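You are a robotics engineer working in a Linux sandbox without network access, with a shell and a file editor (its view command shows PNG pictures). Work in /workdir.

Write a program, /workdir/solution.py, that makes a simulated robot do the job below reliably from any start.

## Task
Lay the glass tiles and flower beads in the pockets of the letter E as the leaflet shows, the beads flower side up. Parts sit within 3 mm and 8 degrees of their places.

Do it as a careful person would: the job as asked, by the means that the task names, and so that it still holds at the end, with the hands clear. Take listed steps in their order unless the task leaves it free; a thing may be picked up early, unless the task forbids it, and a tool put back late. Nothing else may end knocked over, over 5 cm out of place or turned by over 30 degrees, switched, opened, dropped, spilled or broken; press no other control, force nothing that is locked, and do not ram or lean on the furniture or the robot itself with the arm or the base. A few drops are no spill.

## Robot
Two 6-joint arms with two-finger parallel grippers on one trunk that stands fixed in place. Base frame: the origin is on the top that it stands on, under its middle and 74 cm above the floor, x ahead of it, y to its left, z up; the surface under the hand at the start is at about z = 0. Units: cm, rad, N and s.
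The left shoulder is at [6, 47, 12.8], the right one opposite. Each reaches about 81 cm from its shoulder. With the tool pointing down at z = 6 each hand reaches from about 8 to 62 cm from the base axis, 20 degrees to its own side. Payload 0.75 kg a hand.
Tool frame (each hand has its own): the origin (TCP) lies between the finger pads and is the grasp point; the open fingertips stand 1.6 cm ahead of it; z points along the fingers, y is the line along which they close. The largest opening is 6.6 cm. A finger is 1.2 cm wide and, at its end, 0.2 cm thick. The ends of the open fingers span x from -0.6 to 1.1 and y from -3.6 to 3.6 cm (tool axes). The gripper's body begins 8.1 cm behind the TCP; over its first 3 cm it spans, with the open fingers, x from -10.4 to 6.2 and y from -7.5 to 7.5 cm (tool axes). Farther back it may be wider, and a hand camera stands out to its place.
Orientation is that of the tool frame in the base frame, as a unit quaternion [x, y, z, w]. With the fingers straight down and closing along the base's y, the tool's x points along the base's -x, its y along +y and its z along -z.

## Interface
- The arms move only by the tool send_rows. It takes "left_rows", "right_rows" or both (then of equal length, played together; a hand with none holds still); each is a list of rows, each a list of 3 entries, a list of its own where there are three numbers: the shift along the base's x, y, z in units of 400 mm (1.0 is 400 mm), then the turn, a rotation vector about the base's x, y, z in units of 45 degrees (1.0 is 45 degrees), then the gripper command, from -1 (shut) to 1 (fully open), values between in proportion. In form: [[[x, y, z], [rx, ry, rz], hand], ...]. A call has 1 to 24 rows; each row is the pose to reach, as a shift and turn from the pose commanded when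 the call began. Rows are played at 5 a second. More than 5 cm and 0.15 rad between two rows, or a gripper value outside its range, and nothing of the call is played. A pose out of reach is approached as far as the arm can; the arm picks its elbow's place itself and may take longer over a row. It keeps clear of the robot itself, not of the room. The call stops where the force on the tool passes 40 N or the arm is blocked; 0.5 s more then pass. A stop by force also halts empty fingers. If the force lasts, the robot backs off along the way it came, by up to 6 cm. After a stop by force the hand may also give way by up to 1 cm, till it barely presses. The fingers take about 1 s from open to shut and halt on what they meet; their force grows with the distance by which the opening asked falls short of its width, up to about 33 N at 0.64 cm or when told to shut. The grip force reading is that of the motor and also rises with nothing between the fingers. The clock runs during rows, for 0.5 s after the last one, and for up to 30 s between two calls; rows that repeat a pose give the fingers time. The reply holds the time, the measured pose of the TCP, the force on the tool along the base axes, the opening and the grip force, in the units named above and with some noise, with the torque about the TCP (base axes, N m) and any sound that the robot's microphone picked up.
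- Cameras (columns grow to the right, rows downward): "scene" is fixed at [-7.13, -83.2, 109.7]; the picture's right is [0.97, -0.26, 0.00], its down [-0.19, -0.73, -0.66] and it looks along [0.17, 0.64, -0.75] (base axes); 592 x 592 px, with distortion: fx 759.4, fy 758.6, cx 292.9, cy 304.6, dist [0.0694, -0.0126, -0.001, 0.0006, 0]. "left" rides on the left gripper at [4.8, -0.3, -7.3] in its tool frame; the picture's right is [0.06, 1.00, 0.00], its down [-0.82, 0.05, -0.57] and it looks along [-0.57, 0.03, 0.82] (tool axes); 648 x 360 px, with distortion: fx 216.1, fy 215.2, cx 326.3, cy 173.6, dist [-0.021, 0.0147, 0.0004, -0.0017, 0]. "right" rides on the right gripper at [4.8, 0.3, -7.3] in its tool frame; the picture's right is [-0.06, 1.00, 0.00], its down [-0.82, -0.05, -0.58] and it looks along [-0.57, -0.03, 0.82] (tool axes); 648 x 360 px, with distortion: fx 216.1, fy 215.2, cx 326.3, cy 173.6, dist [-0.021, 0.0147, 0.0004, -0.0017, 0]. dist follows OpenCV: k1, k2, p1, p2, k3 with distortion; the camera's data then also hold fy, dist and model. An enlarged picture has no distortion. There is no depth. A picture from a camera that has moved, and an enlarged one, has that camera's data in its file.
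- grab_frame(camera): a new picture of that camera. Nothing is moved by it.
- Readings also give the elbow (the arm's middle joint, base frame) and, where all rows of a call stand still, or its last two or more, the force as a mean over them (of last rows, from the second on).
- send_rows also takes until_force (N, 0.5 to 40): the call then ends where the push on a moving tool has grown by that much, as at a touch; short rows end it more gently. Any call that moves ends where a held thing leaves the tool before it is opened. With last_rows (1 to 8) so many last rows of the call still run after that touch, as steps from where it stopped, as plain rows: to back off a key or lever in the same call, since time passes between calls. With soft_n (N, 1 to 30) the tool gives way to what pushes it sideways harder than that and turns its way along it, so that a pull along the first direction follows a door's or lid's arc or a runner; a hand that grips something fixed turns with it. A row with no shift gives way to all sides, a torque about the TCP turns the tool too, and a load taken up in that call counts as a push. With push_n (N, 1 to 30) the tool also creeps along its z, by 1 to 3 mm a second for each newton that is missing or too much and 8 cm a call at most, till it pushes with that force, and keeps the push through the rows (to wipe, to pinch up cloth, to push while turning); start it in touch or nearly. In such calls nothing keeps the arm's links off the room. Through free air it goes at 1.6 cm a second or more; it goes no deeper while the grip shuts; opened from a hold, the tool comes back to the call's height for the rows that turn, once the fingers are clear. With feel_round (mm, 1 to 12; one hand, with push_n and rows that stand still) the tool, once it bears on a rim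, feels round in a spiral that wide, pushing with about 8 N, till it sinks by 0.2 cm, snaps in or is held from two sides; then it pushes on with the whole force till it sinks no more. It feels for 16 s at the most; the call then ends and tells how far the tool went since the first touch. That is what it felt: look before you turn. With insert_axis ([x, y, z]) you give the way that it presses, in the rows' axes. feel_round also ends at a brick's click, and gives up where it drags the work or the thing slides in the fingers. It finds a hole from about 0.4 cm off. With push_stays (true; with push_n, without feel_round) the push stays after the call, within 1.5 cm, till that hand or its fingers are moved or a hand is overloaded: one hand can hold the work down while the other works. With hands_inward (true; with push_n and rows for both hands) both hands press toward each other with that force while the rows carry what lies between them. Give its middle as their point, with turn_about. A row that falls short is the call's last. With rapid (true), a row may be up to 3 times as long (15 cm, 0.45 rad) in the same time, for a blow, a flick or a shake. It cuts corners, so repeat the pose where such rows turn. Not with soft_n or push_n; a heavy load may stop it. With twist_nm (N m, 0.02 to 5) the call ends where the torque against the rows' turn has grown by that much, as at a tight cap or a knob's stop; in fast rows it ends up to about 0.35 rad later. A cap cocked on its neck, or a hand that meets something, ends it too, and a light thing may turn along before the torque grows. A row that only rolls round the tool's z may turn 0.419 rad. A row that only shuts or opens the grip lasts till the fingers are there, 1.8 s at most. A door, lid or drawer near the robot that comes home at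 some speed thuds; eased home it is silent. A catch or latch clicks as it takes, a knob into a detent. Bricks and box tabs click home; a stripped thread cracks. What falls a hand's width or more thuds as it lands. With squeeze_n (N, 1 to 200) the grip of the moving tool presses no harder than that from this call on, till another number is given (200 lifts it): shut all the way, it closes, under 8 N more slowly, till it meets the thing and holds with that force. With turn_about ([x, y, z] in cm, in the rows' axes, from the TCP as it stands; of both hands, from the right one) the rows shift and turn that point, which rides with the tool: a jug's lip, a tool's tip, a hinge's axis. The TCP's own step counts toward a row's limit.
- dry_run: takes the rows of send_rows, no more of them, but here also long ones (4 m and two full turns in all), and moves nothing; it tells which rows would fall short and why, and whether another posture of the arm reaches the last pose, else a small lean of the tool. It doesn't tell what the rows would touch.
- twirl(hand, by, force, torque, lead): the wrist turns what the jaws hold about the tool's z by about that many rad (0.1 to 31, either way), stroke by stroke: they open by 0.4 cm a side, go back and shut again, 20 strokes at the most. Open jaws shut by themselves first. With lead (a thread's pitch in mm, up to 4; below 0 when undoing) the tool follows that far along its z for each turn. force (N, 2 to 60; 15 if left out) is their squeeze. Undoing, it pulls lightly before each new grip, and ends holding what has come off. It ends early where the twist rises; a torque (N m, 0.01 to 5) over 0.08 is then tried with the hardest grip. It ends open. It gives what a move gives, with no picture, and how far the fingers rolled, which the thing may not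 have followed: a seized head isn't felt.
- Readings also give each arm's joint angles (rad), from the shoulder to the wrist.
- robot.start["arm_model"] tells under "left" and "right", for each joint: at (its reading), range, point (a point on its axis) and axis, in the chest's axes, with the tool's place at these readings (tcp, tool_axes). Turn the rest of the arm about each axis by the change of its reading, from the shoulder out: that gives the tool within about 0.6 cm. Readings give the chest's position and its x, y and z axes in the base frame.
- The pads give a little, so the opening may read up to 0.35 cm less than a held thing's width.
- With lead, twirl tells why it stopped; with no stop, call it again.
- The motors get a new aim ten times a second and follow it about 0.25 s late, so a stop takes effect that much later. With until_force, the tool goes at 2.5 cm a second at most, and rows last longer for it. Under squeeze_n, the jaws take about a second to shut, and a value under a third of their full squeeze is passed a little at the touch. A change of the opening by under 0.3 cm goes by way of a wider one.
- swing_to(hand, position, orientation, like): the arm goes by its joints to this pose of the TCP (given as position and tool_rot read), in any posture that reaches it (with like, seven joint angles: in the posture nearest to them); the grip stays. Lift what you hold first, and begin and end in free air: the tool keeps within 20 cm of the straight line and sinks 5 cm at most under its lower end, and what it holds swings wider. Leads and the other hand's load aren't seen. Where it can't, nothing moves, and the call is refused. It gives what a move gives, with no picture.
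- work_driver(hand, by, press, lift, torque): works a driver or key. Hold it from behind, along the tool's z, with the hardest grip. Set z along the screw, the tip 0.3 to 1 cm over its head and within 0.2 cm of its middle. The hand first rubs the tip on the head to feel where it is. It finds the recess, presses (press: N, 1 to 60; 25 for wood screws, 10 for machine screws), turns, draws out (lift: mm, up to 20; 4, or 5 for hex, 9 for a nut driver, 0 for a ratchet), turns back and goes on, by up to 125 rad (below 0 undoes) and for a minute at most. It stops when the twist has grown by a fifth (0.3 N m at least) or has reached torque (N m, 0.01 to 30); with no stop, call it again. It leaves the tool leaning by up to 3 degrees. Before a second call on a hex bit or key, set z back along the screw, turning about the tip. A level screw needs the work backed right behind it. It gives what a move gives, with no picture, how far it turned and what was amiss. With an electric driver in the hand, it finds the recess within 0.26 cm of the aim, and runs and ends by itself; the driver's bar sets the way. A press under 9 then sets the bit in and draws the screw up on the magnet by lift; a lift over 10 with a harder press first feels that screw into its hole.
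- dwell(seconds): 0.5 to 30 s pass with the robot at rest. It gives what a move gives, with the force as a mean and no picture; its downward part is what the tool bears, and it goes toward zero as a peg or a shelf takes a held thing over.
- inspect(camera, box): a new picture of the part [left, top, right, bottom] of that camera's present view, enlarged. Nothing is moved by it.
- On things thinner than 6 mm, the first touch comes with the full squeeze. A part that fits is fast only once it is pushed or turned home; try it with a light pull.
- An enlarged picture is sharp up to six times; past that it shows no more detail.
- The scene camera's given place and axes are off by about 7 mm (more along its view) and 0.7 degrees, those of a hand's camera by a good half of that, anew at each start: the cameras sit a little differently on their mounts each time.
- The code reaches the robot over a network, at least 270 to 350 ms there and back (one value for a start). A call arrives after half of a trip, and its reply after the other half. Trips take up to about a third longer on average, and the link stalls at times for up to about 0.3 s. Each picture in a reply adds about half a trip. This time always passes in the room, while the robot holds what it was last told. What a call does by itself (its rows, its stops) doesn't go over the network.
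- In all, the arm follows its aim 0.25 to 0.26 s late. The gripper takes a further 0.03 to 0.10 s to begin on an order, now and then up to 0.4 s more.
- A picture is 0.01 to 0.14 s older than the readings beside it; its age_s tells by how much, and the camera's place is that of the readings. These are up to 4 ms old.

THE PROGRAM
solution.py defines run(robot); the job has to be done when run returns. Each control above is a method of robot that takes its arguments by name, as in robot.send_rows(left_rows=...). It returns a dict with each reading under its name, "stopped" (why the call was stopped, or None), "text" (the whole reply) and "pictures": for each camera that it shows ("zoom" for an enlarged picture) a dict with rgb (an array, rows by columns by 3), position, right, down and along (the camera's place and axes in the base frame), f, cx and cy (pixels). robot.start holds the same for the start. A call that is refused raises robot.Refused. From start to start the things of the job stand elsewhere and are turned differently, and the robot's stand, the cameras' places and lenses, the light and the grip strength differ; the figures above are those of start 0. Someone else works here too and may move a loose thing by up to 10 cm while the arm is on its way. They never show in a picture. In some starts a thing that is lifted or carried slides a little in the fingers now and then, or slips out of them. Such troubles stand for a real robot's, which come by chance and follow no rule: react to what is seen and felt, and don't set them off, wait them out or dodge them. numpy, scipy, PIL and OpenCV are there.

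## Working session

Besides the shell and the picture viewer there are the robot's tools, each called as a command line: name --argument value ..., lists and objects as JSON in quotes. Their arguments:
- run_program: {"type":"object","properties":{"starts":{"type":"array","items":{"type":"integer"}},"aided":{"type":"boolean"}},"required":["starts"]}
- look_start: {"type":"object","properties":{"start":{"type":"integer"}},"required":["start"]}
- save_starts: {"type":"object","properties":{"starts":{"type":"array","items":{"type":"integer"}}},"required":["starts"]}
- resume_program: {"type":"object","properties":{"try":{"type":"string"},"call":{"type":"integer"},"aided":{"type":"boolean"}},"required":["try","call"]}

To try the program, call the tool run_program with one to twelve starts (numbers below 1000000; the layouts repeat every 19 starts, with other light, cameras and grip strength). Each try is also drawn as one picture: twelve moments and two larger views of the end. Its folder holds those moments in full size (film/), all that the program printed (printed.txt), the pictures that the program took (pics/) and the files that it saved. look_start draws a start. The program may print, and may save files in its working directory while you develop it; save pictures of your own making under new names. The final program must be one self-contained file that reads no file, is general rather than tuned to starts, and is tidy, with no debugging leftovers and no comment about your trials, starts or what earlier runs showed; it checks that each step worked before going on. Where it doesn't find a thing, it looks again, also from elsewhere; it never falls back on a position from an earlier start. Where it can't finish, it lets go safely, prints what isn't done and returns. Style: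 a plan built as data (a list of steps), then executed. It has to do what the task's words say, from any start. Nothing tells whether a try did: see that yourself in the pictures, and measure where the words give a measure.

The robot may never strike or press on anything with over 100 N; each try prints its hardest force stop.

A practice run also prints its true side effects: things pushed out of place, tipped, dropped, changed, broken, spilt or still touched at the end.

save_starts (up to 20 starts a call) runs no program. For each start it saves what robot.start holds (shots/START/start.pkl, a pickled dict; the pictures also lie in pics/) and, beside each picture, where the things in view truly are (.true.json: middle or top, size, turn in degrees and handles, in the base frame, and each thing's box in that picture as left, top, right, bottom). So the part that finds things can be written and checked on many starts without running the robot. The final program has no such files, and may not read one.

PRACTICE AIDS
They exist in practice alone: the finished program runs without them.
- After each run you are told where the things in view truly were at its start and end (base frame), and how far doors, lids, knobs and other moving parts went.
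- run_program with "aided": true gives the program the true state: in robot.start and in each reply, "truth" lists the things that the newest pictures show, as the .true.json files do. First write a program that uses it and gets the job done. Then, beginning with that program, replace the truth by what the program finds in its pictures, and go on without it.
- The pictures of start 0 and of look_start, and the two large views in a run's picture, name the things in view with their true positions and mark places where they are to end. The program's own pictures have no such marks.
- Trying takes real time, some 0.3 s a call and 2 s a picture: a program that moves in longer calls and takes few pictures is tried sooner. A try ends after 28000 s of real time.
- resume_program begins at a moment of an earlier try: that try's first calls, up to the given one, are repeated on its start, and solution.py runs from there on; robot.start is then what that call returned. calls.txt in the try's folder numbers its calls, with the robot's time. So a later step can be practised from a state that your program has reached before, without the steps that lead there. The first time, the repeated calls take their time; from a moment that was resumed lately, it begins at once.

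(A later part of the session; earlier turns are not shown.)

```bash
cd /workdir && cat dev/p4_arm.py dev/p5_table.py
```

```text
# ------------------------------------------------------------------ the arms

UPPER_ARM, FOREARM, HAND, ELBOW_BEND = 30.59, 30.0, 19.97, 0.196
JOINT_LOW = np.array([-2.9, -1.7, ELBOW_BEND + 0.3, -2.9, 0.3, -2.9])
JOINT_HIGH = np.array([2.9, 1.19, 3.05, 2.9, 2.15, 2.9])
VIEW_ERRORS = np.array([0.08, 0.08, 0.05, 0.003, 0.003, 0.008])
USUAL_ERRORS = np.array([0.014, 0.008, 0.008, 0.025, 0.025, 0.07, 0.1, 0.1, 0.1, 0.006, 0.006, 0.006])
WIDEST, SHUT = 6.6, 0.0
WIDE_BOX, CLOSE_BOX, AHEAD_BOX = [114, 0, 534, 233], [204, 60, 444, 193], [204, 12, 444, 145]


class Trouble(Exception):
    """Something did not go as planned, and the step has to be taken afresh."""


def between(a, b, longest):
    """Evenly spaced poses after a, up to b."""
    move, turn = b[:3, 3] - a[:3, 3], rotvec(b[:3, :3] @ a[:3, :3].T)
    count = int(max(norm(move) / longest, norm(turn) / 0.148)) + 1
    return [pose(Rotation.from_rotvec(turn * s).as_matrix() @ a[:3, :3], a[:3, 3] + move * s)
            for s in np.arange(1, count + 1) / count]


class Arm:
    """One arm. Poses are those of the tip frame, corrected by the arm's calibration."""

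    def __init__(self, robot, side):
        self.robot, self.side, self.sign = robot, side, 1 if side == 'right' else -1
        self.reading = robot.start
        model, chest = robot.start['arm_model'][side], np.array(robot.start['chest position'])
        self.shoulder = chest + model['point'][1]
        tool = pose(Rotation.from_matrix(np.transpose(model['tool_axes'])).as_matrix(), chest + model['tcp'])
        self.tool_in_camera = inv(Picture(robot.start['pictures'][side]).pose) @ tool
        self.tip_in_camera = self.tool_in_camera @ TIP
        self.errors, self.views, self.letter = np.zeros(12), [], None
        self.slack = np.zeros(6)
        self.aimed_axes = tool[:3, :3]
        self.opening = self.width = WIDEST

    # kinematics

    def forward(self, q):
        waist, upper, fore = rot_z(self.sign * q[0]), q[1] + ELBOW_BEND, q[1] + q[2]
        R = waist @ rot_y(fore) @ rot_z(self.sign * q[3]) @ rot_y(q[4]) @ rot_z(self.sign * q[5])
        wrist = UPPER_ARM * rot_y(upper)[:, 2] + FOREARM * rot_y(fore)[:, 2]
        return pose(R, self.shoulder + waist @ wrist + HAND * R[:, 2])

    def joints(self, tool):
        x, y, z = wrist = tool[:3, 3] - HAND * tool[:3, 2] - self.shoulder
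        waist = np.arctan2(y, x)
        elbow = np.arccos(np.clip((wrist @ wrist - UPPER_ARM ** 2 - FOREARM ** 2) / (2 * UPPER_ARM * FOREARM), -1, 1))
        upper = np.arctan2(np.hypot(x, y), z) - np.arctan2(FOREARM * np.sin(elbow), UPPER_ARM + FOREARM * np.cos(elbow))
        M = (rot_z(waist) @ rot_y(upper + elbow)).T @ tool[:3, :3]
        return np.array([self.sign * waist, upper - ELBOW_BEND, elbow + ELBOW_BEND, self.sign * np.arctan2(M[1, 2], M[0, 2]),
                         np.arccos(np.clip(M[2, 2], -1, 1)), self.sign * np.arctan2(M[2, 1], -M[2, 0])])

    def tip_from(self, tool, errors=None):
        """Where the fingertips truly are when the tool is read at this pose."""
        errors = self.errors if errors is None else errors
        q = self.joints(tool)
        return self.forward(q + errors[:6]) @ inv(self.forward(q)) @ tool @ TIP @ twist(errors[6:])

    def tool_for(self, tip):
        tool = tip @ inv(TIP)
        for _ in range(3):
            tool = tip @ inv(self.tip_from(tool)) @ tool
        return tool

    def strain(self, tip):
        """How awkward a pose is: it grows as the arm stretches and the wrist rolls. Out of reach it is infinite."""
        q = self.joints(tip @ inv(TIP)) - self.errors[:6]
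        if np.any((q < JOINT_LOW) | (q > JOINT_HIGH)):
            return np.inf
        return 4 * max(0, JOINT_LOW[2] + 0.35 - q[2]) + 0.15 * q[5] ** 2 + 0.3 * q[3] ** 2

    def polar(self, tip):
        """A pose as distance and bearing from the shoulder, height, turn from that bearing, and lean."""
        x, y = (tip[:3, 3] - self.shoulder)[:2]
        axis = rot_z(-yaw_of(tip)) @ tip[:3, 2]
        bearing = np.arctan2(y, x)
        return np.array([np.hypot(x, y), bearing, tip[2, 3], wrap(yaw_of(tip) - bearing), np.arctan2(axis[0], -axis[2])])

    def from_polar(self, out, bearing, z, turn, lean):
        return pointing([*self.shoulder[:2] + out * rot_z(bearing)[:2, 0], z], bearing + turn, lean)

    # readings

    def tool(self):
        return pose(Rotation.from_quat(self.reading[self.side + '_tool_rot']).as_matrix(),
                    self.reading[self.side + '_position'])

    def tip(self):
        return self.tip_from(self.tool())

    def holding(self):
        return self.opening == SHUT and self.width > 0.8

    def look(self, box):
        """An enlarged picture from the hand's camera, with its calibrated pose."""
        reply = self.robot.inspect(camera=self.side, box=box)
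        pic, self.width = Picture(reply['pictures']['zoom']), reply.get(self.side + '_grip_width', self.width)
        pic.tool = pic.pose @ self.tool_in_camera
        pic.pose = self.tip_from(pic.tool) @ inv(self.tip_in_camera)
        pic.fingers = [carry(self.tip_in_camera, body) for body in finger_bodies(self.width)]
        keep(pic, self, reply)  # DEV
        return pic

    # motion

    def dead_band(self, tool):
        """How far each joint trails its aim because of friction."""
        out = norm((tool[:3, 3] - self.shoulder)[:2])
        return np.array([2.2, 0.3 * out, 7.0, 2.5, 3.0, 2.0]) / 1000

    def aim(self):
        return pose(self.aimed_axes, self.forward(self.joints(self.tool()) + self.slack)[:3, 3])

    def rows(self, base, aims):
        grip, rows, last = 2 * self.opening / WIDEST - 1, [], np.zeros(3)
        for T in aims:
            turn = rotvec(T[:3, :3] @ base[:3, :3].T)
            last = turn if norm(turn - last) < np.pi else turn * (1 - 2 * np.pi / norm(turn))
            rows.append([((T[:3, 3] - base[:3, 3]) / 40).tolist(), (last / (np.pi / 4)).tolist(), grip])
        return {self.side + '_rows': rows}

    def can_follow(self, tips):
        """Whether the robot can pass these poses without meeting itself."""
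        picks = np.unique(np.linspace(0, len(tips) - 1, 24).round().astype(int))
        try:
            reply = self.robot.dry_run(**self.rows(self.aim(), [self.tool_for(tips[k]) for k in picks]))
        except self.robot.Refused:
            return False
        if 'every row is in reach' not in reply['text']: log('dry', reply['text'][:300])  # DEV
        return 'every row is in reach' in reply['text']

    def send(self, aims, touching=False):
        """Play tool poses, and keep track of where in its dead band each joint stands."""
        before, last, slack = self.joints(self.tool()), self.aim(), self.slack
        first, loaded = self.joints(last), self.holding() and self.width < 2.6
        self.reading = self.robot.send_rows(**self.rows(last, aims))
        self.width = self.reading[self.side + '_grip_width']
        DEV['clock'] = self.reading['clock']  # DEV
        band = self.dead_band(self.tool()) + 0.03 * touching
        if np.abs(self.joints(aims[-1]) - first).max() < 0.15:
            slack = np.clip(slack + self.joints(aims[-1]) - first - (self.joints(self.tool()) - before), -band, band)
        else:
            for a, b in zip([last] + aims, aims):
                slack = np.clip(slack + self.joints(b) - self.joints(a), -band, band)
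        self.slack, self.aimed_axes = slack, aims[-1][:3, :3]
        short = np.abs(untwist(inv(aims[-1]) @ self.tool()) / [3, 3, 3, 0.09, 0.09, 0.09]).max() > 1
        stopped = self.reading['stopped']
        if short or stopped:
            log('SHORT', untwist(inv(aims[-1]) @ self.tool()), stopped, self.reading['text'][:300])  # DEV
            if not stopped:
                self.reading = self.robot.send_rows(**self.rows(aims[-1], aims[-2::-1] + [last]))
            self.aimed_axes, self.slack = self.tool()[:3, :3], np.zeros(6)
            raise Trouble(stopped or 'the hand did not get where it was sent')
        if loaded and not self.holding():
            raise Trouble('the part has slipped out')

    def step(self, tip, turn=False, touching=False):
        """A short straight move; without turn the hand keeps the axes that it was last told."""
        start, goal = self.aim(), self.tool_for(tip)
        now = self.joints(self.tool())
        axes = goal[:3, :3] @ self.tool()[:3, :3].T @ start[:3, :3] if turn else start[:3, :3]
        band, aim, wanted = self.dead_band(goal), pose(axes, goal[:3, 3]), (goal @ TIP)[:3, 3]
        bias = now + self.slack - self.joints(start)
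        miss = (self.forward(now) @ TIP)[:3, 3] - (self.tool() @ TIP)[:3, 3]
        trials = []
        for _ in range(40):
            asked = self.joints(aim) + bias
            short = wanted + miss - (self.forward(np.clip(now, asked - band, asked + band)) @ TIP)[:3, 3]
            trials.append((norm(short), aim))
            aim = pose(axes, np.clip(aim[:3, 3] + 0.8 * short, goal[:3, 3] - 2, goal[:3, 3] + 2))
        aim = min(trials, key=lambda trial: trial[0])[1]
        aims = between(start, aim, 1.5)[:23]
        self.send(aims + aims[-1:], touching)
        log('   step', (tip[:3, 3] - self.tip()[:3, 3]) * 10, 'turn' * bool(turn), 'touch' * bool(touching))  # DEV

    def settle(self, tip, across, up, tries):
        """Step until the fingertips are this near to their place."""
        for _ in range(tries):
            miss = tip[:3, 3] - self.tip()[:3, 3]
            if norm(miss[:2]) < across and abs(miss[2]) < up:
                break
            self.step(tip)

    def follow(self, tips):
        """Move along a chain of tip poses."""
        aims = [self.tool_for(tip) for tip in tips + tips[-1:]]
        while aims:
            rows = [self.aim()]
            while aims and len(rows) < 22 and norm(rotvec(rows[-1][:3, :3] @ rows[0][:3, :3].T)) < 2.4:
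                rows += between(rows[-1], aims.pop(0), 4.9)
            self.send(rows[1:25])

    def sweep(self, goal):
        """Swing straight to a polar pose, high above the table."""
        start = self.polar(self.tip())
        self.follow([self.from_polar(*start + share * (goal - start)) for share in np.linspace(0.1, 1, 10)])

    def grip(self, opening):
        self.opening = opening
        self.send([self.aim()] * 2, touching=True)


def fit_errors(arms, letter):
    """Fit the arms' errors to their views of the letter. Gives the letter's pose, or None if the views disagree."""
    def misses(x):
        back, errors = inv(flat(x[0], x[1], LETTER_TOP, x[2])), x[3:].reshape(len(arms), -1)
        offs = [untwist(back @ arm.tip_from(tool, own) @ inv(arm.tip_in_camera) @ seen)
                for arm, own in zip(arms, errors) for tool, seen in arm.views]
        return np.r_[(offs / VIEW_ERRORS).ravel(), (errors / USUAL_ERRORS).ravel()]
    first = np.r_[letter[:2, 3], yaw_of(letter), np.ravel([arm.errors for arm in arms])]
    best = least_squares(misses, first, x_scale=np.r_[1, 1, 0.1, np.tile(USUAL_ERRORS, len(arms))])
    log('calibrate', len(arms), best.x[:3], best.x[3:].reshape(len(arms), -1)[:, :6].ravel() * 1000, np.abs(best.fun).max())  # DEV
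    if np.abs(best.fun).max() > 6:
        return None
    for arm, own in zip(arms, best.x[3:].reshape(len(arms), -1)):
        arm.errors = own
    return flat(best.x[0], best.x[1], LETTER_TOP, best.x[2])


# ------------------------------------------------------------------ what stands on the table

GRIP_HEIGHT, CRUISE = 0.62, 5.8
ROOMY, NARROW = 3.7, 2.9
ROBOT_BODY = [((0, 0, -9), (0, 0, 1), 4.6), ((0, 0, 5), (-12, 0, 56), 2.6),
              ((6, 47, 0), (6, 47, 13), 7.0), ((6, -47, 0), (6, -47, 13), 7.0)]


class Part:
    """A loose part. Until it is measured from close by, its turn is unknown and its colour a guess."""

    def __init__(self, colour, at):
        self.colour, self.pose, self.measured, self.failures = colour, at, False, 0
        self.seen = None       # its pose in the frame of the camera that measured it last
        self.arm = None        # the arm that holds it
        self.astray = False    # whether it has fallen, and may lie tilted or on the letter
        self.ready = False     # whether it is held so that it can go straight into its pocket

    @property
    def shape(self):
        return shape_of(self.colour)

    @property
    def held(self):
        """Its pose in the tip frame of the hand that holds it."""
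        return inv(self.arm.tip_in_camera) @ self.seen

    @property
    def lean(self):
        """The lean of the holding hand at which it is level."""
        return np.arctan2(-self.held[0, 2], -self.held[2, 2])

    def distance(self, xy):
        return norm(self.pose[:2, 3] - xy[:2])


@lru_cache
def hand_points(opening):
    """Points on the fingers and the gripper's body in the tip frame, and the room that each wants."""
    fingers = [(x, side * (opening / 2 + y), -back) for back in (0, 0.4, 0.9, 1.5, 2.2, 3, 4.5, 7) for side in (1, -1)
               for x in (-0.5 - 0.37 * back, 0, 0.5 + 0.2 * back) for y in (0.1 * back, 0.15 + 0.455 * back)]
    body = grid(np.linspace(-10.85, 5.75, 7), np.linspace(-7.5, 7.5, 5), [-9.65])
    points = np.vstack([fingers, body, body[::2] - [0, 0, 4], body[::2] * [0.7, 0.7, 2.3]])
    return points, np.minimum(0.3 - 0.12 * points[:, 2], 1.5)


def grip_pose(place, yaw, lean):
    """Where the fingertips go to hold a part whose underside is at this place."""
    centre = carry(place, [0, 0, PART_HIGH / 2])
    return pointing(centre + [0, 0, GRIP_HEIGHT - PART_HIGH / 2 + 0.4 * abs(np.sin(lean))], yaw, lean)


class Table:
    """What is known of the letter, the leaflet and the parts."""

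    def __init__(self):
        self.letter = self.leaflet = None
        self.loose, self.filled = [], []

    def seat(self, pocket):
        """The pose of a part that sits in a pocket."""
        return self.letter @ seat_in_letter(pocket)

    def holds(self, pocket, place):
        """Whether a part at this place sits in a pocket."""
        offset = inv(self.seat(pocket)) @ place
        return norm(offset[:3, 3]) < 0.3 and tilt_of(offset) < 0.09

    def places(self, colour):
        """The poses of the parts of a colour that are in their pockets or have been measured on the table."""
        return ([self.seat(pocket) for pocket in self.filled if COLOURS[pocket] == colour]
                + [part.pose for part in self.loose if part.colour == colour and part.measured])

    def room(self, spot):
        """The distance from a point on the table to the nearest part or to the letter."""
        beyond = np.maximum(np.abs(carry(inv(self.letter), spot))[:2] - OUTLINE.max(0)[:2], 0)
        return min([norm(beyond) + PART_HALF] + [part.distance(spot) for part in self.loose])

    def covered(self, pic, letter=True):
        """The pixels in which no loose part is looked for."""
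        camera = inv(pic.pose)
        bodies = [carry(camera @ self.leaflet, LEAFLET + np.sign(LEAFLET - [5, 0, 0]) * [0.7, 1.2, 1.2])]
        bodies += [carry(camera, 1.1 * radius * circle(12) + centre)
                   for a, b, radius in ROBOT_BODY for centre in np.linspace(a, b, 24) if centre[2] > -1]
        if letter:
            bodies += [carry(camera @ self.letter, bar + 0.3 * np.sign(bar - bar.mean(0))) for bar in LETTER_BARS]
            bodies += [carry(camera @ self.seat(pocket), 1.2 * TILE.corners) for pocket in self.filled]
        return pic.mask(bodies + pic.fingers, 3)

    def obstacles(self, but=None, letter=True):
        """A function that tells how badly a hand lacks room: 0 not at all, 1 when it touches something."""
        boxes = [(self.letter @ shift(*bar.mean(0)), np.ptp(bar, axis=0) / 2) for bar in LETTER_BARS if letter]
        boxes += [(self.seat(pocket), (PART_HALF, PART_HALF, PART_HIGH)) for pocket in self.filled]
        boxes += [(part.pose, (PART_HALF, PART_HALF, PART_HIGH) if part.measured else (1.3, 1.3, 1.4))
                  for part in self.loose if part is not but]
        boxes.append((np.eye(4), (200, 200, 0)))
        frames, halves = np.array([inv(T) for T, _ in boxes]), np.array([half for _, half in boxes])
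        slope = np.array([-LEAFLET_HIGH, LEAFLET_RUN]) / np.hypot(LEAFLET_HIGH, LEAFLET_RUN)
        leaflet = inv(self.leaflet)

        def lack(tip, opening):
            points, wanted = hand_points(opening)
            points = carry(tip, points)
            beyond = np.abs(points @ frames[:, :3, :3].transpose(0, 2, 1) + frames[:, None, :3, 3]) - halves[:, None]
            gaps = [(norm(np.maximum(beyond, 0), axis=-1) + np.minimum(beyond.max(-1), 0)).min(0)]
            x, y, z = carry(leaflet, points).T
            gaps.append(np.max([slope @ [x, z], np.abs(y) - LEAFLET_HALF, x - LEAFLET_DEEP, z - LEAFLET_HIGH], 0) - 0.5)
            for a, b, radius in ROBOT_BODY:
                axis = np.subtract(b, a)
                foot = a + np.clip((points - a) @ axis / (axis @ axis), 0, 1)[:, None] * axis
                gaps.append(np.maximum(norm(points - foot, axis=1) - radius, -0.5 * wanted))
            return max(0, np.max(1 - np.min(gaps, 0) / wanted))
        return lack


# ------------------------------------------------------------------ choosing poses and routes

LEANS = {np.radians(degrees): cost for degrees, cost in
         ((0, 0), (12, 0.6), (-12, 0.7), (22, 1.5), (-22, 1.6), (32, 3.0), (-32, 3.0))}
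LEAN_RANGE = np.radians([-33, 45])
RELAY_COST, NO_WAY = 6.0, 1000.0
Hold = namedtuple('Hold', 'cost arm tip lean opening')


def pose_cost(arm, tip, opening, lack):
    strain = max(arm.strain(tip), arm.strain(shift(z=max(CRUISE - tip[2, 3], 0)) @ tip))
    if np.isinf(strain):
        return np.inf
    tight = lack(tip, opening)
    return strain + 4 * tight ** 2 if tight < 1.7 else np.inf


def rated(arm, tip, lean, lack):
    """A hold with its cost, and with the opening that leaves the fingers enough room."""
    cost, opening = pose_cost(arm, tip, ROOMY, lack), ROOMY
    if cost > 1.2 and np.isfinite(arm.strain(tip)):
        cost, opening = min((cost, opening), (pose_cost(arm, tip, NARROW, lack) + 0.6, NARROW))
    return Hold(cost + LEANS.get(lean, 0) / 2, arm, tip, lean, opening)


def easiest(options):
    return sorted((hold for hold in options if np.isfinite(hold.cost)), key=lambda hold: hold.cost)


def turns(period):
    return np.arange(0, 2 * np.pi - 0.01, period)


def holds(arms, place, period, lack):
    """Every way to have the fingers round a part at this place, the easiest first."""
    return easiest(rated(arm, grip_pose(place, yaw_of(place) + turn, lean), lean, lack)
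                   for arm, lean, turn in product(arms, LEANS, turns(period)))


def puts(part, place, lack, tilt=0.0):
    """Every way to have a held part on a place, level or tilted, the easiest first."""
    resting = pose(rot_y(tilt), (0, 0, -carry(pose(rot_y(tilt)), part.shape.corners)[:, 2].min()))
    return easiest(rated(part.arm, place @ flat(0, 0, 0, turn) @ resting @ inv(part.held), None, lack)
                   for turn in turns(part.shape.period))


def pairs(picks, drops):
    """The picks and drops that suit each other, with their cost, the easiest first."""
    return sorted(((pick.cost + drop.cost, pick, drop) for pick, drop in product(picks, drops)
                   if pick.arm is drop.arm and pick.lean == drop.lean), key=lambda pair: pair[0])


def effort(picks, drops):
    """The cost of the best way from a place to a pocket, with or without a stop on the table."""
    if not picks or not drops:
        return NO_WAY
    return min([picks[0].cost + drops[0].cost + RELAY_COST] + [cost for cost, _, _ in pairs(picks, drops)[:1]])


def routes(arm, goal, lack):
    """Chains of poses to a goal: up, round the shoulder and down. The roomiest comes first."""
    start, end = arm.polar(arm.tip()), arm.polar(goal)
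    near = norm((arm.tip() - goal)[:2, 3]) < 12
    found = []
    for lift, (inner, outer) in product((0, 7, 15), ((0, 99), (22, 99), (22, 40), (26, 26))):
        raised = [np.r_[p[:2], max(p[2], CRUISE + lift), p[3:]] for p in (start, end)]
        drawn = [np.r_[np.clip(p[0], inner, outer), p[1:]] for p in raised]
        corners, chain, aloft = [start, raised[0], drawn[0], drawn[1], raised[1], end], [], []
        for leg, (a, b) in enumerate(zip(corners, corners[1:])):
            d = b - a
            size = max(norm([d[0], d[1] * max(a[0], b[0]), d[2]]) / 4.4, np.hypot(d[1] + d[3], d[4]) / 0.14)
            if size > 0.05:
                poses = [arm.from_polar(*a + d * s) for s in np.linspace(0, 1, int(size) + 2)[1:]]
                chain += poses + poses[-1:]
                aloft += poses if 0 < leg < 4 else []
        if all(np.isfinite(arm.strain(tip)) for tip in aloft):
            tight = max([lack(shift(z=-0.7) @ tip, max(arm.opening, 2.2)) for tip in aloft[:-1]], default=0)
            found.append((5 * tight + 0.02 * len(chain), chain[:-1] or [goal]))
            if tight == 0 and (near or len(found) > 3):
                break
    return [chain for cost, chain in sorted(found, key=lambda route: route[0]) if cost < 10]


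def viewpoints(arm, target, height, turn, lack):
    """Poses from which the hand's camera sees a point, the easiest first."""
    x, y = (target - arm.shoulder)[:2]
    found = []
    for lean, more, lift in product(np.radians([0, 15, -15, 30, -30]), (0, 0.5, -0.5, 1.2, -1.2, 2, -2), (0, 5)):
        hand = pointing([0, 0, height + lift], np.arctan2(y, x) + turn + more, lean)
        camera, sight = (hand @ inv(arm.tip_in_camera))[:3, 3], hand[:3, :3] @ [-0.2, 0, 1]
        tip = shift(*(target - camera - sight * (target[2] - camera[2]) / sight[2])) @ hand
        cost = pose_cost(arm, tip, WIDEST, lack) + 2 * abs(lean) + abs(more) + 0.15 * lift
        found.append((cost + 0.3 * max(0, 20 - arm.polar(tip)[0]), tip))
    return [view for view in sorted(found, key=lambda view: view[0]) if np.isfinite(view[0])]
```

```bash
cd /workdir && cat dev/p6_job.py dev/p9_dev.py
```

```text
# ------------------------------------------------------------------ the job

LEAFLET_STEPS = [('green', [(0, 0), (0, 2), (3, 2), (6, 0), (6, 2)]),
                 ('yellow', [(0, 1), (2, 0), (4, 0), (6, 1)]),
                 ('blue', [(3, 0), (3, 3)]), ('red', [(0, 3), (6, 3)]),
                 ('white', [(1, 0), (3, 1), (5, 0)])]
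COLOURS = {pocket: colour for colour, pockets in LEAFLET_STEPS for pocket in pockets}
REST = np.array([25, 0, 24, 0, 0])


class Job:
    def __init__(self, robot):
        self.robot, self.table = robot, Table()
        self.arms = [Arm(robot, 'left'), Arm(robot, 'right')]
        self.scenes, self.scene_error, self.scene_letter = [], np.eye(4), None
        self.empty_spots = []     # where a hand looked for a part in vain
        self.last_place = None    # where a part was that has been moved
        self.lost = None          # the colour of a part that has fallen or sits badly, and about where it is
        self.load = None          # the part that is held
        DEV['job'] = self  # DEV

    # moving

    def travel(self, arm, tip):
        """Move to a pose by a free route, if there is one."""
        for chain in routes(arm, tip, self.table.obstacles())[:3]:
            if arm.can_follow(chain):
                arm.follow(chain)
                log('   went', arm.side, arm.polar(tip), len(chain), (tip - arm.tip())[:3, 3] * 10)  # DEV
                return True
        log('   no route', arm.side, arm.polar(tip))  # DEV
        return False

    def park(self, arm):
        rest = arm.from_polar(*REST)
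        if norm((arm.tip() - rest)[:3, 3]) > 4 and not self.travel(arm, rest):
            raise Trouble('the arm has no way back')

    def go(self, arm, tip):
        self.park(self.arms[arm is self.arms[0]])
        return self.travel(arm, tip)

    def view(self, arms, target, height, turn=0.0, box=WIDE_BOX):
        """Take a picture of a point from above, with whichever of these hands does it best."""
        lack = self.table.obstacles()
        options = [(cost, arm, tip) for arm in arms for cost, tip in viewpoints(arm, target, height, turn, lack)]
        for _, arm, tip in sorted(options, key=lambda option: option[0])[:8]:
            arm.opening = SHUT if arm.holding() else WIDEST
            if self.go(arm, tip):
                return arm.look(box)
        raise Trouble('no hand can look there')

    def scene(self):
        high, wide = self.robot.start['pictures']['scene']['rgb'].shape[:2]
        pic = Picture(self.robot.inspect(camera='scene', box=[0, 0, wide, high])['pictures']['zoom'])
        pic.pose = self.scene_error @ pic.pose
        keep(pic)  # DEV
        return pic

    # finding the letter and the leaflet

    def find_letter(self, pic, least, hidden):
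        """Search a whole picture for the letter."""
        fits = [fit_letter(pic, inv(pic.pose) @ guess, 1.0, hidden, self.table.filled) for guess in letter_guesses(pic, hidden)]
        fit = max(fits, key=lambda fit: fit.found * fit.share)
        log('find letter', fit.found, fit.share, deg(pic.grounded(fit.pose, LETTER_TOP)))  # DEV
        if fit.share < least or fit.found < 80:
            return False
        self.table.letter = pic.grounded(fit.pose, LETTER_TOP)
        return True

    def hand_mask(self, pic):
        """The pixels that the fingers and what they hold cover."""
        held = [carry(self.load.seen, 1.05 * self.load.shape.corners)] if self.load and pic.fingers else []
        return pic.mask(pic.fingers + held, 3)

    def track_letter(self, pic, doubt):
        """The letter's pose in a hand's picture, or None if it is not where it was."""
        guess, hidden = inv(pic.pose) @ self.table.letter, self.hand_mask(pic)
        fit = fit_letter(pic, guess, doubt, hidden, self.table.filled)
        if fit.share < 0.8 and doubt < 1.5:
            fit = fit_letter(pic, guess, 1.5, hidden, self.table.filled)
        log('  letter', fit.found, fit.share, deg(inv(self.table.letter) @ pic.pose @ fit.pose))  # DEV
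        if fit.share < 0.65 or fit.found < 25 or apart(pic.pose @ fit.pose, self.table.letter) > max(1.8, doubt - 2.2):
            return None
        self.table.letter = pic.grounded(fit.pose, LETTER_TOP)
        return fit.pose

    def refind_letter(self, arm):
        """Look for the letter from high above its last place, and then with the scene camera."""
        for turn in (0, 1.0, -1.0):
            pic = self.view([arm], self.table.letter[:3, 3], 20, turn)
            if self.find_letter(pic, 0.7, self.hand_mask(pic)):
                return
            self.park(arm)
            pic = self.scene()
            if self.find_letter(pic, 0.5, self.hand_mask(pic)):
                return
        raise Trouble('the letter is not to be seen')

    def overviews(self):
        """Pictures of the whole table: the scene camera's, then the hands' from high up."""
        yield self.scenes[-1]
        for arm in self.arms:
            for lean in (0, 0.4):
                arm.sweep([38, 0.9 * arm.sign, 30, 0, lean])
                yield arm.look(WIDE_BOX)
            arm.sweep(REST)

    def get_bearings(self):
        """Draw the arms back, and find the letter and the leaflet behind it."""
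        self.scenes.append(self.scene())
        for arm in self.arms:
            arm.sweep(REST)
        self.scenes.append(self.scene())
        table, done = self.table, False
        for pic in self.overviews():
            hidden = self.hand_mask(pic)
            if table.letter is None and self.find_letter(pic, 0.5, hidden) and not pic.fingers:
                self.scene_letter = table.letter
            if table.letter is not None and table.leaflet is None:
                fit = fit_leaflet(pic, inv(pic.pose) @ shift(*table.letter[:2, 3] + [18, 0]), 20, hidden)
                log('leaflet', fit.found, fit.share, deg(level(pic.pose @ fit.pose, 0)))  # DEV
                if fit.found > 50 and fit.share > 0.4:
                    table.leaflet = level(pic.pose @ fit.pose, 0)
            if table.leaflet is not None:
                return
        raise Trouble('the letter or the leaflet is not to be seen')

    def calibrate(self, arm):
        """Learn from three views of the letter where the fingertips and the camera truly are."""
        views, fingers, usual = [], [], arm.tool_in_camera @ TIP
        for height, turn in ((11, 0), (9, -0.8), (7, 0.8)):
            pic = self.view([arm], self.table.letter[:3, 3], height, turn * arm.sign)
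            fit = fit_fingers(pic, usual, arm.width)
            if fit.share > 0.7:
                fingers.append(untwist(inv(usual) @ fit.pose))
            log('  fingers', fit.share, deg(inv(usual) @ fit.pose))  # DEV
            seen = self.track_letter(pic, 6)
            if seen is None:
                self.refind_letter(arm)
                raise Trouble('the letter had been moved')
            views.append((pic.tool, seen))
        if not fingers:
            raise Trouble('the fingertips are not to be seen')
        arm.tip_in_camera = usual @ twist(np.median(fingers, 0))
        arm.views = views
        letter = fit_errors([arm], self.table.letter)
        if letter is None:
            raise Trouble('the views of the letter do not agree')
        self.table.letter = arm.letter = letter

    def match_hands(self):
        """Make the two arms agree on where the letter is, unless it was moved between their views."""
        if apart(*[arm.letter for arm in self.arms]) < 3:
            letter = fit_errors(self.arms, self.table.letter)
            self.table.letter = self.table.letter if letter is None else letter
        log('  letter at', deg(self.table.letter))  # DEV

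    # finding the parts

    def take_stock(self):
        """Set the scene camera right by the letter, and list the parts that it shows."""
        if self.scene_letter is not None and apart(self.table.letter, self.scene_letter) < 3.5:
            self.scene_error = shift(*(self.table.letter - self.scene_letter)[:2, 3])
            self.table.leaflet = self.scene_error @ self.table.leaflet
        for pic in self.scenes[::-1]:
            pic.pose = self.scene_error @ pic.pose
            self.note_parts(pic)
        log('stock', self.scene_error[:2, 3], len(self.table.loose))  # DEV

    def note_parts(self, pic):
        """Bring the list of loose parts up to date with a picture."""
        table = self.table
        view = Overview(pic, 0.9, 0.25, table.covered(pic) | self.hand_mask(pic))
        spots = [(xy, colour) for xy, colour in view.spots() if min(norm(xy - arm.shoulder[:2]) for arm in self.arms) < 72]
        for xy, colour in spots:
            part = min(table.loose, key=lambda part: part.distance(xy), default=None)
            if part is None or part.distance(xy) > 2.4:
                doubtful = colour == 'white' or not pic.fingers
                if not doubtful or all(norm(xy - empty) > 2.4 for empty in self.empty_spots):
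                    table.loose.append(Part(colour, shift(*xy)))
                    log('  new part', colour, xy)  # DEV
            elif pic.fingers and not part.measured and view.shows(xy, 1.2):
                part.pose = shift(*xy)
                part.colour = part.colour if colour == 'white' else colour
        for part in table.loose[:]:
            unseen = all(part.distance(xy) > 2.4 for xy, _ in spots)
            if pic.fingers and not part.measured and unseen and view.shows(part.pose[:2, 3], 3.0):
                self.strike_off(part)

    def strike_off(self, part):
        log('  gone', part.colour, part.pose[:2, 3])  # DEV
        self.table.loose.remove(part)
        self.empty_spots.append(part.pose[:2, 3])

    def promising(self, colour):
        return [part for part in self.table.loose if part.colour == colour and part.failures < 2]

    def search(self, colour):
        """Look over the table until a loose part of this colour turns up."""
        targets = [(self.last_place, 16, turn) for turn in (0, 1.5, -1.5) if self.last_place is not None]
        targets += [(target, 22, 0) for target in grid([27, 48, 5], [14, 40, -14, -40], [0])]
        targets += [(part.pose[:3, 3], 10, 0) for part in self.table.loose if not part.measured]
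        self.last_place = None
        for number, (target, height, turn) in enumerate(targets):
            log('NOTE search', colour, target)  # DEV
            try:
                self.note_parts(self.view(self.arms, target, height, turn))
            except Trouble:
                self.recover()
            if number % 4 == 0 and not self.promising(colour):
                self.note_parts(self.scene())
            if self.promising(colour):
                return
        self.empty_spots = []
        if all(part.colour != colour for part in self.table.loose):
            self.lost = colour, self.table.letter[:3, 3]
            raise Trouble(f'no {colour} part is to be seen')

    def measure(self, pic, part, doubt):
        """Fit a loose part in a hand's picture; if it is not there, strike it off."""
        hidden, guess = pic.mask(pic.fingers, 2), inv(pic.pose) @ part.pose
        if part.measured:
            spans, shapes = (doubt, doubt, doubt / 2, 0.12), [part.shape]
        else:
            spans, shapes, guess = (1.0, 1.0, 0, np.pi / 4), [TILE, BEAD], guess @ shift(z=0.2)
        fits = [(fit_part(pic, guess, shape, spans, (0.5, 0.5, 0.3, 0.015, 0.015, 0.1), hidden), shape) for shape in shapes]
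        fit, shape = max(fits, key=lambda pair: pair[0].score)
        colour = part_colour(pic, fit.pose, shape, hidden)
        log('  part', part.colour, colour, np.array([(f.share, f.score) for f, _ in fits]).ravel(), deg(inv(part.pose) @ pic.pose @ fit.pose), 'at', (pic.pose @ fit.pose)[:3, 3], abs(petals(pic, fit.pose)))  # DEV
        if fit.share < 0.45 or not colour or shape is not shape_of(colour):
            self.strike_off(part)
            self.last_place = part.pose[:3, 3]
            self.lost = (part.colour, self.last_place) if part.astray else None
            raise Trouble('the part is not where it was')
        turn = np.angle(petals(pic, fit.pose)) / 8 if shape.round and not part.astray else 0
        part.seen = fit.pose @ flat(0, 0, 0, turn)
        part.pose = pic.pose @ part.seen if part.astray else level(pic.pose @ part.seen)
        expected, part.colour, part.measured = part.colour, colour, True
        if colour != expected:
            raise Trouble('the part has another colour than it seemed to')

    def find_lost(self):
        """Look for the part that has fallen or sits badly. It may lie anyhow, and on the letter too."""
        (colour, near), table, self.lost = self.lost, self.table, None
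        for height, turn in ((10, 0), (20, 1.5)):
            pic = self.view(self.arms, near * [1, 1, 0] + [0, 0, 2.4], height, turn)
            if apart(shift(*near), table.letter) < 20:
                self.track_letter(pic, 1.0)
            known = [carry(inv(pic.pose) @ place, 1.05 * TILE.corners) for place in table.places(colour)]
            view = Overview(pic, 2.4, 0.2, table.covered(pic, letter=False) | pic.mask(known))
            for middle in view.patches(colour, near):
                part = self.examine(colour, middle)
                if part:
                    return part
        self.last_place = near * [1, 1, 0]

    def examine(self, colour, middle):
        """Fit a part of any attitude in two close pictures."""
        shape, pics = shape_of(colour), [self.view(self.arms, middle, 6.5, turn, AHEAD_BOX) for turn in (0.8, -0.8)]
        masks, found = [pic.mask(pic.fingers, 2) for pic in pics], []
        for first, second in ((0, 1), (1, 0)):
            for fit in fit_anyhow(pics[first], inv(pics[first].pose) @ shift(*middle), shape, masks[first]):
                place = pics[first].pose @ fit.pose
                other = fit_edges(pics[second], inv(pics[second].pose) @ place, shape.edges,
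                                  (0.15, 0.15, 0.15, 0.02, 0.02, 0.02), (8, 5, 3, 2), 0.02, hidden=masks[second])
                if part_colour(pics[first], fit.pose, shape, masks[first]) == colour:
                    found.append(((fit.score + other.score) / 2, place))
        score, place = max(found, key=lambda pair: pair[0], default=(0, np.eye(4)))
        log('NOTE examine', colour, middle, score, carry(place, [0, 0, 0.6]), np.degrees([tilt_of(place), yaw_of(place)]))  # DEV
        if score < 0.5 or any(norm((place - other)[:3, 3]) < 0.8 for other in self.table.places(colour)):
            return None
        part = Part(colour, place)
        part.measured = part.astray = True
        self.table.loose = [other for other in self.table.loose if other.measured or other.distance(place[:2, 3]) > 2] + [part]
        return part

    # choosing

    def picks(self, part):
        period = part.shape.period if part.measured else np.pi / 4
        return holds(self.arms, part.pose, period, self.table.obstacles(but=part))

    def drops(self, pocket):
< truncated lines 286-337 >
...ray)
        raise Trouble('the part is out of reach')

    def reach_round(self, part, hold):
        """Lower the fingers round a part, looking as they go down. If they rest on something, they are narrowed."""
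        arm = hold.arm
        log('pick', arm.side, part.colour, part.pose[:3, 3], arm.polar(hold.tip), hold.cost, hold.opening)  # DEV
        part.pose = turned_like(part.pose, yaw_of(hold.tip), part.shape.period)
        self.measure(arm.look(CLOSE_BOX), part, 0.9)
        tip = grip_pose(part.pose, yaw_of(part.pose), hold.lean)
        arm.step(shift(z=1.1) @ tip, turn=True)
        for opening, leeway in ((hold.opening, 0.13), (NARROW - 0.1, 0.32)):
            arm.opening = opening
            arm.settle(shift(z=1.0) @ tip, (opening - 2.2) / 5, 0.4, 3)
            for _ in range(2):
                arm.settle(tip, 0.2, 0.09, 2)
                self.measure(arm.look(CLOSE_BOX), part, 0.3)
                tip = grip_pose(part.pose, yaw_of(part.pose), hold.lean)
                miss = (arm.tip() - tip)[:3, 3]
                log('  grip miss', miss * 10)  # DEV
                if norm(miss[:2]) < 0.3 and -0.13 < miss[2] < leeway:
                    return
            log('NOTE second descent')  # DEV
        raise Trouble('the fingers do not get round the part')

    def lift(self, part, arm, ready):
        """Shut the fingers, which squares the part to them, and lift it."""
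        arm.grip(SHUT)
        self.table.loose.remove(part)
        self.load, part.arm, part.ready, part.failures = part, arm, ready, 0
        x, _, z = carry(part.held, [0, 0, PART_HIGH / 2])
        part.seen = arm.tip_in_camera @ pose(rot_y(np.pi + part.lean), (x, 0, z)) @ shift(z=-PART_HIGH / 2)
        log('  shut', arm.width, deg(pose(rot_y(np.pi)) @ part.held))  # DEV
        arm.step(shift(z=2.5) @ arm.tip())
        self.check_load()

    def check_load(self):
        """Make sure that the part is still held, and see how it sits in the fingers."""
        part = self.load
        if not part.arm.holding():
            raise Trouble('the part is not in the fingers')
        pic = part.arm.look(CLOSE_BOX)
        fit = fit_held(pic, part.seen, part.shape, pic.mask(pic.fingers, 1))
        log('  held', part.arm.width, fit.share, fit.score, deg(inv(part.seen) @ fit.pose))  # DEV
        if fit.share < 0.55:
            part.ready = False
            log('NOTE poor hold')  # DEV
        else:
            part.seen = fit.pose
        log('  grip height', deg(pose(rot_y(np.pi)) @ part.held))  # DEV

    def carrying_look(self):
        """A wide picture from the carrying hand. If the part has slid in the fingers, it is measured afresh."""
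        part, arm = self.load, self.load.arm
        pic = arm.look(WIDE_BOX)
        fit = fit_edges(pic, part.seen, part.shape.sunk.details, (0.2, 0.1, 0.005, 0.005, 0.005, 0.03), (3, 2, 2), 0.02,
                        hidden=pic.mask(pic.fingers, 1))
        log('  still', arm.width, fit.share, fit.score, deg(inv(part.seen) @ fit.pose))  # DEV
        if not arm.holding() or fit.share < 0.65 or norm((fit.pose - part.seen)[:3, 3]) > 0.05:
            self.check_load()
        return pic

    def bringing(self, place, height, turn=True):
        """The tip pose that brings the held part to a height over a place."""
        held = self.load.held
        axes = place if turn else self.load.arm.tip() @ held
        return pose(axes[:3, :3], place[:3, 3] + [0, 0, height]) @ inv(held)

    def sight_pocket(self, pocket, doubt):
        """The pose of a pocket's seat as the carrying hand sees it, and the held part's pose in that seat's frame."""
        part, arm = self.load, self.load.arm
        pic = self.carrying_look()
        letter = self.track_letter(pic, doubt)
        if letter is None:
            self.refind_letter(arm)
            raise Trouble('the letter had been moved')
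        seat = turned_like(pic.pose @ letter @ seat_in_letter(pocket), yaw_of(pic.pose @ part.seen), part.shape.period)
        miss = untwist(inv(seat) @ pic.pose @ part.seen)
        log('  MISS', miss * [10, 10, 10, 57.3, 57.3, 57.3], arm.reading[arm.side + '_ft_force'])  # DEV
        return seat, miss

    def insert(self, pocket):
        """Carry the held part over its pocket, line it up by sight, set it in and let go."""
        part, arm, lack = self.load, self.load.arm, self.table.obstacles(letter=False)
        options = puts(part, self.table.seat(pocket), lack)[:4]
        put = next((put for put in options if self.go(arm, shift(z=2.2) @ put.tip)), None)
        lean, lowered = part.lean, 0
        if put: log('drop', pocket, arm.polar(put.tip), put.cost, put.opening)  # DEV
        for attempt in range(16 if put else 0):
            seat, miss = self.sight_pocket(pocket, 0.5 if attempt else 4)
            off, height, askew = np.abs(miss[:2]).max(), miss[2], norm(miss[3:])
            if not part.ready:
                return
            if lowered and height + PART_HALF * norm(miss[3:5]) < 0.32 and off < 0.17:
                if height > 0.1:
                    arm.step(self.bringing(seat, -0.03, turn=False), touching=True)
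                self.release(put.opening)
                self.table.filled.append(pocket)
                return self.confirm(pocket, arm.look(WIDE_BOX))
            if abs(part.lean - lean) > 0.1:
                raise Trouble('the part has swung in the fingers')
            aligned = off < (0.105 if attempt < 8 else 0.14) and askew < 0.05 and height < 1.1
            lowered = lowered + 1 if aligned and lowered < 2 else 0
            if lowered:
                arm.step(self.bringing(seat, 0.22 - 0.12 * lowered, turn=False), touching=True)
            elif askew > 0.05 or off > 0.45 or height > 2:
                arm.step(self.bringing(seat, 1.45), turn=True)
            else:
                arm.step(self.bringing(seat, 0.75, turn=False))
        part.ready = False
        raise Trouble('the part does not go into its pocket')

    def release(self, opening):
        arm, self.load = self.load.arm, None
        arm.grip(opening)
        arm.step(shift(z=2.4) @ arm.tip())

    def set_down(self, pocket=None):
        """Lay the held part on a free piece of the table, from where it goes well into its pocket."""
        part, arm, table = self.load, self.load.arm, self.table
        lack, ground = table.obstacles(), Overview(self.scenes[-1], 0, 0.25, table.covered(self.scenes[-1]))
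        drops, options = self.drops(pocket) if pocket else [], []
        tilt = part.lean - np.clip(part.lean, *LEAN_RANGE)
        spots = [spot for spot in grid(np.arange(10, 45, 3.0), np.arange(-36, 37, 3.0), [0])
                 if lack(pointing(spot + [0, 0, GRIP_HEIGHT], 0), WIDEST) < 0.1 and table.room(spot) > 5.5]
        middle = np.mean([arm.shoulder] + [drop.arm.shoulder for drop in drops[:1]], 0) * [0, 0.45, 0] + [18, 0, 0]
        for spot in sorted(spots, key=lambda spot: norm(spot - middle)):
            place = flat(*spot, yaw_of(table.letter))
            for put in puts(part, place, lack, tilt)[:1] if len(options) < 24 and ground.plain(spot[:2]) else []:
                onward = effort(holds(self.arms, place, part.shape.period, lack), drops) if drops else 0
                options.append((put.cost + onward, spot, put))
        for cost, spot, put in sorted(options, key=lambda option: option[0])[:8]:
            log('set down', spot, cost, arm.polar(put.tip), tilt)  # DEV
            place = put.tip @ part.held
            above = [shift(z=6) @ put.tip @ shift(x=back) for back in (3, 0)]
            if not any(np.isfinite(arm.strain(tip)) and self.go(arm, tip) for tip in above):
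                continue
            self.note_parts(self.carrying_look())
            if table.room(spot) > 4.5 and self.go(arm, self.bringing(place, 1.5)):
                arm.step(self.bringing(place, 0.7), turn=True)
                for height in (0, -0.2):
                    arm.step(self.bringing(place, height, turn=False), touching=True)
                laid = Part(part.colour, level(arm.tip() @ part.held, 0))
                log('  put', (arm.tip() @ part.held)[:3, 3])  # DEV
                table.loose.append(laid)
                return self.release(ROOMY)
        raise Trouble('there is no room to lay the part down')

    # checking

    def seated(self, pic, pockets):
        """Those of these pockets in which a picture shows the right part, lying flat and with any flower up."""
        letter, hidden, good = self.track_letter(pic, 0.5), pic.mask(pic.fingers, 2), []
        for pocket in pockets if letter is not None else []:
            seat, shape = letter @ seat_in_letter(pocket), shape_of(COLOURS[pocket])
            uv = pic.pixels(carry(seat, shape.corners))
            if not pic.inside(uv).all() or np.mean(sample(hidden, uv)) > 0.3:
                continue
            fit = fit_part(pic, seat, shape.sunk, (0.3, 0.3, 0, 0.12), (0.3, 0.3, 0.002, 0.002, 0.002, 0.1), hidden)
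            log('SEATED?', pocket, part_colour(pic, fit.pose, shape, hidden), fit.share, fit.score, deg(inv(seat) @ fit.pose), abs(petals(pic, fit.pose)), np.degrees(np.angle(petals(pic, fit.pose))) / 8)  # DEV
            if (fit.share > 0.6 and np.abs(untwist(inv(seat) @ fit.pose) / [0.17, 0.17, 1, 1, 1, 0.12]).max() < 1
                    and part_colour(pic, fit.pose, shape, hidden) == COLOURS[pocket]
                    and (not shape.round or abs(petals(pic, fit.pose)) > PLAIN_FLOWER)):
                good.append(pocket)
        return good

    def confirm(self, pocket, pic):
        """Check a filled pocket, from other sides if need be. If the part sits badly, the pocket counts as empty again."""
        for turn in (0.8, -0.8, None):
            if self.seated(pic, [pocket]):
                return
            log('NOTE unconfirmed', pocket)  # DEV
            if turn:
                pic = self.view(self.arms, carry(self.table.seat(pocket), [0, 0, PART_HIGH]), 6, turn)
        self.table.filled.remove(pocket)
        self.lost = COLOURS[pocket], self.table.seat(pocket)[:3, 3]
        raise Trouble('the part does not sit in its pocket')

    # the steps

    def fill(self, pocket):
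        """Get the right part into a pocket, by way of the table if one hand cannot do it alone."""
        for _ in range(10):
            if pocket in self.table.filled:
                return
            if not self.load:
                self.fetch(pocket)
            elif self.load.ready and self.load.colour == COLOURS[pocket]:
                self.insert(pocket)
            else:
                self.set_down(pocket)
        raise Trouble('the pocket is still empty')

    def check_letter(self):
        """Look over all the pockets once more, and put right what is not as the leaflet shows."""
        table, good = self.table, []
        for row in (0, 3, 6):
            pic = self.view(self.arms, carry(table.letter, pocket_at((row, 1.5))), 7)
            good += self.seated(pic, [pocket for pocket in table.filled if pocket not in good])
        for pocket in COLOURS:
            if pocket in table.filled and pocket not in good:
                self.confirm(pocket, self.view(self.arms, carry(table.seat(pocket), [0, 0, PART_HIGH]), 6))
            self.fill(pocket)

    def empty_hands(self):
        if self.load:
            self.set_down()

    def recover(self):
        """After a trouble: note a lost part, and lift the hands clear."""
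        if self.load and not self.load.arm.holding():
            self.lost, self.load = (self.load.colour, self.load.arm.tip()[:3, 3]), None
        for arm in self.arms:
            if arm.tip()[2, 3] < CRUISE - 0.5:
                try:
                    arm.step(shift(z=CRUISE - arm.tip()[2, 3]) @ arm.tip())
                except Trouble:
                    pass


# ------------------------------------------------------------------ the plan

Step = namedtuple('Step', 'name action args vital')


def make_plan(job):
    """The steps in their order. Without a vital one, the rest cannot be tried."""
    return ([Step('find the letter and the leaflet', job.get_bearings, (), True)]
            + [Step(f'calibrate the {arm.side} hand', job.calibrate, (arm,), True) for arm in job.arms]
            + [Step('match the two hands', job.match_hands, (), True),
               Step('list the parts', job.take_stock, (), True)]
            + [Step(f'lay a {colour} part in pocket {pocket}', job.fill, (pocket,), False) for pocket, colour in COLOURS.items()]
            + [Step('check all the pockets', job.check_letter, (), False),
               Step('empty the hands', job.empty_hands, (), False)]
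            + [Step(f'draw the {arm.side} hand back', job.park, (arm,), False) for arm in job.arms])


def carry_out(job, step):
    """Take a step, afresh after each trouble. Gives the last trouble if it does not succeed."""
    for _ in range(6):
        try:
            return step.action(*step.args)
        except Trouble as trouble:
            log('TROUBLE', trouble)  # DEV
            last = trouble
            job.recover()
    return last


def run(robot):
    job = Job(robot)
    for step in make_plan(job):
        log('=====', step.name)  # DEV
        trouble = carry_out(job, step)
        if trouble:
            print(f'Could not {step.name}: {trouble}.')
            if step.vital:
                break
    for pocket, colour in COLOURS.items():
        if pocket not in job.table.filled:
            print(f'Not done: the {colour} part for row {pocket[0] + 1}, column {pocket[1] + 1} is not in its pocket.')


import pickle, time, traceback
DEV = dict(clock=0.0, pics=[], job=None, t0=time.process_time())
np.set_printoptions(precision=2, suppress=True, linewidth=200)


def log(*args):
    text = ' '.join('%.2f' % a if isinstance(a, float) else str(a) for a in args)
    with open('log.txt', 'a') as f:
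        f.write('%6.1f p%d %s\n' % (DEV['clock'], len(DEV['pics']) - 1, text))


def keep(pic, arm=None, reply={}):
    t = DEV['job'].table
    e = dict(f=pic.f, centre=pic.centre, pose=pic.pose.copy(), letter=t.letter, leaflet=t.leaflet, filled=list(t.filled),
             loose=[(p.colour, p.pose, p.measured) for p in t.loose], clock=DEV['clock'])
    if arm:
        e.update(side=arm.side, tool=pic.tool, tip=pic.pose @ arm.tip_in_camera, tic=arm.tip_in_camera, width=arm.width, errors=arm.errors,
                 seen=DEV['job'].load.seen if DEV['job'].load else None, truth=reply.get('truth'))
        if len(DEV['pics']) == 3: log('reply keys', list(reply))
    DEV['pics'].append(e)
    if len(DEV['pics']) % 10 == 0:
        dump()


def dump():
    pickle.dump(DEV['pics'], open('log.pkl', 'wb'))


def deg(T):
    return untwist(T) * [10, 10, 10, 57.3, 57.3, 57.3]


real_run = run


def run(robot):
    try:
        real_run(robot)
    except Exception:
        log(traceback.format_exc())
        print(traceback.format_exc()[-900:])
    log('cpu', time.process_time() - DEV['t0'])
    dump()
```

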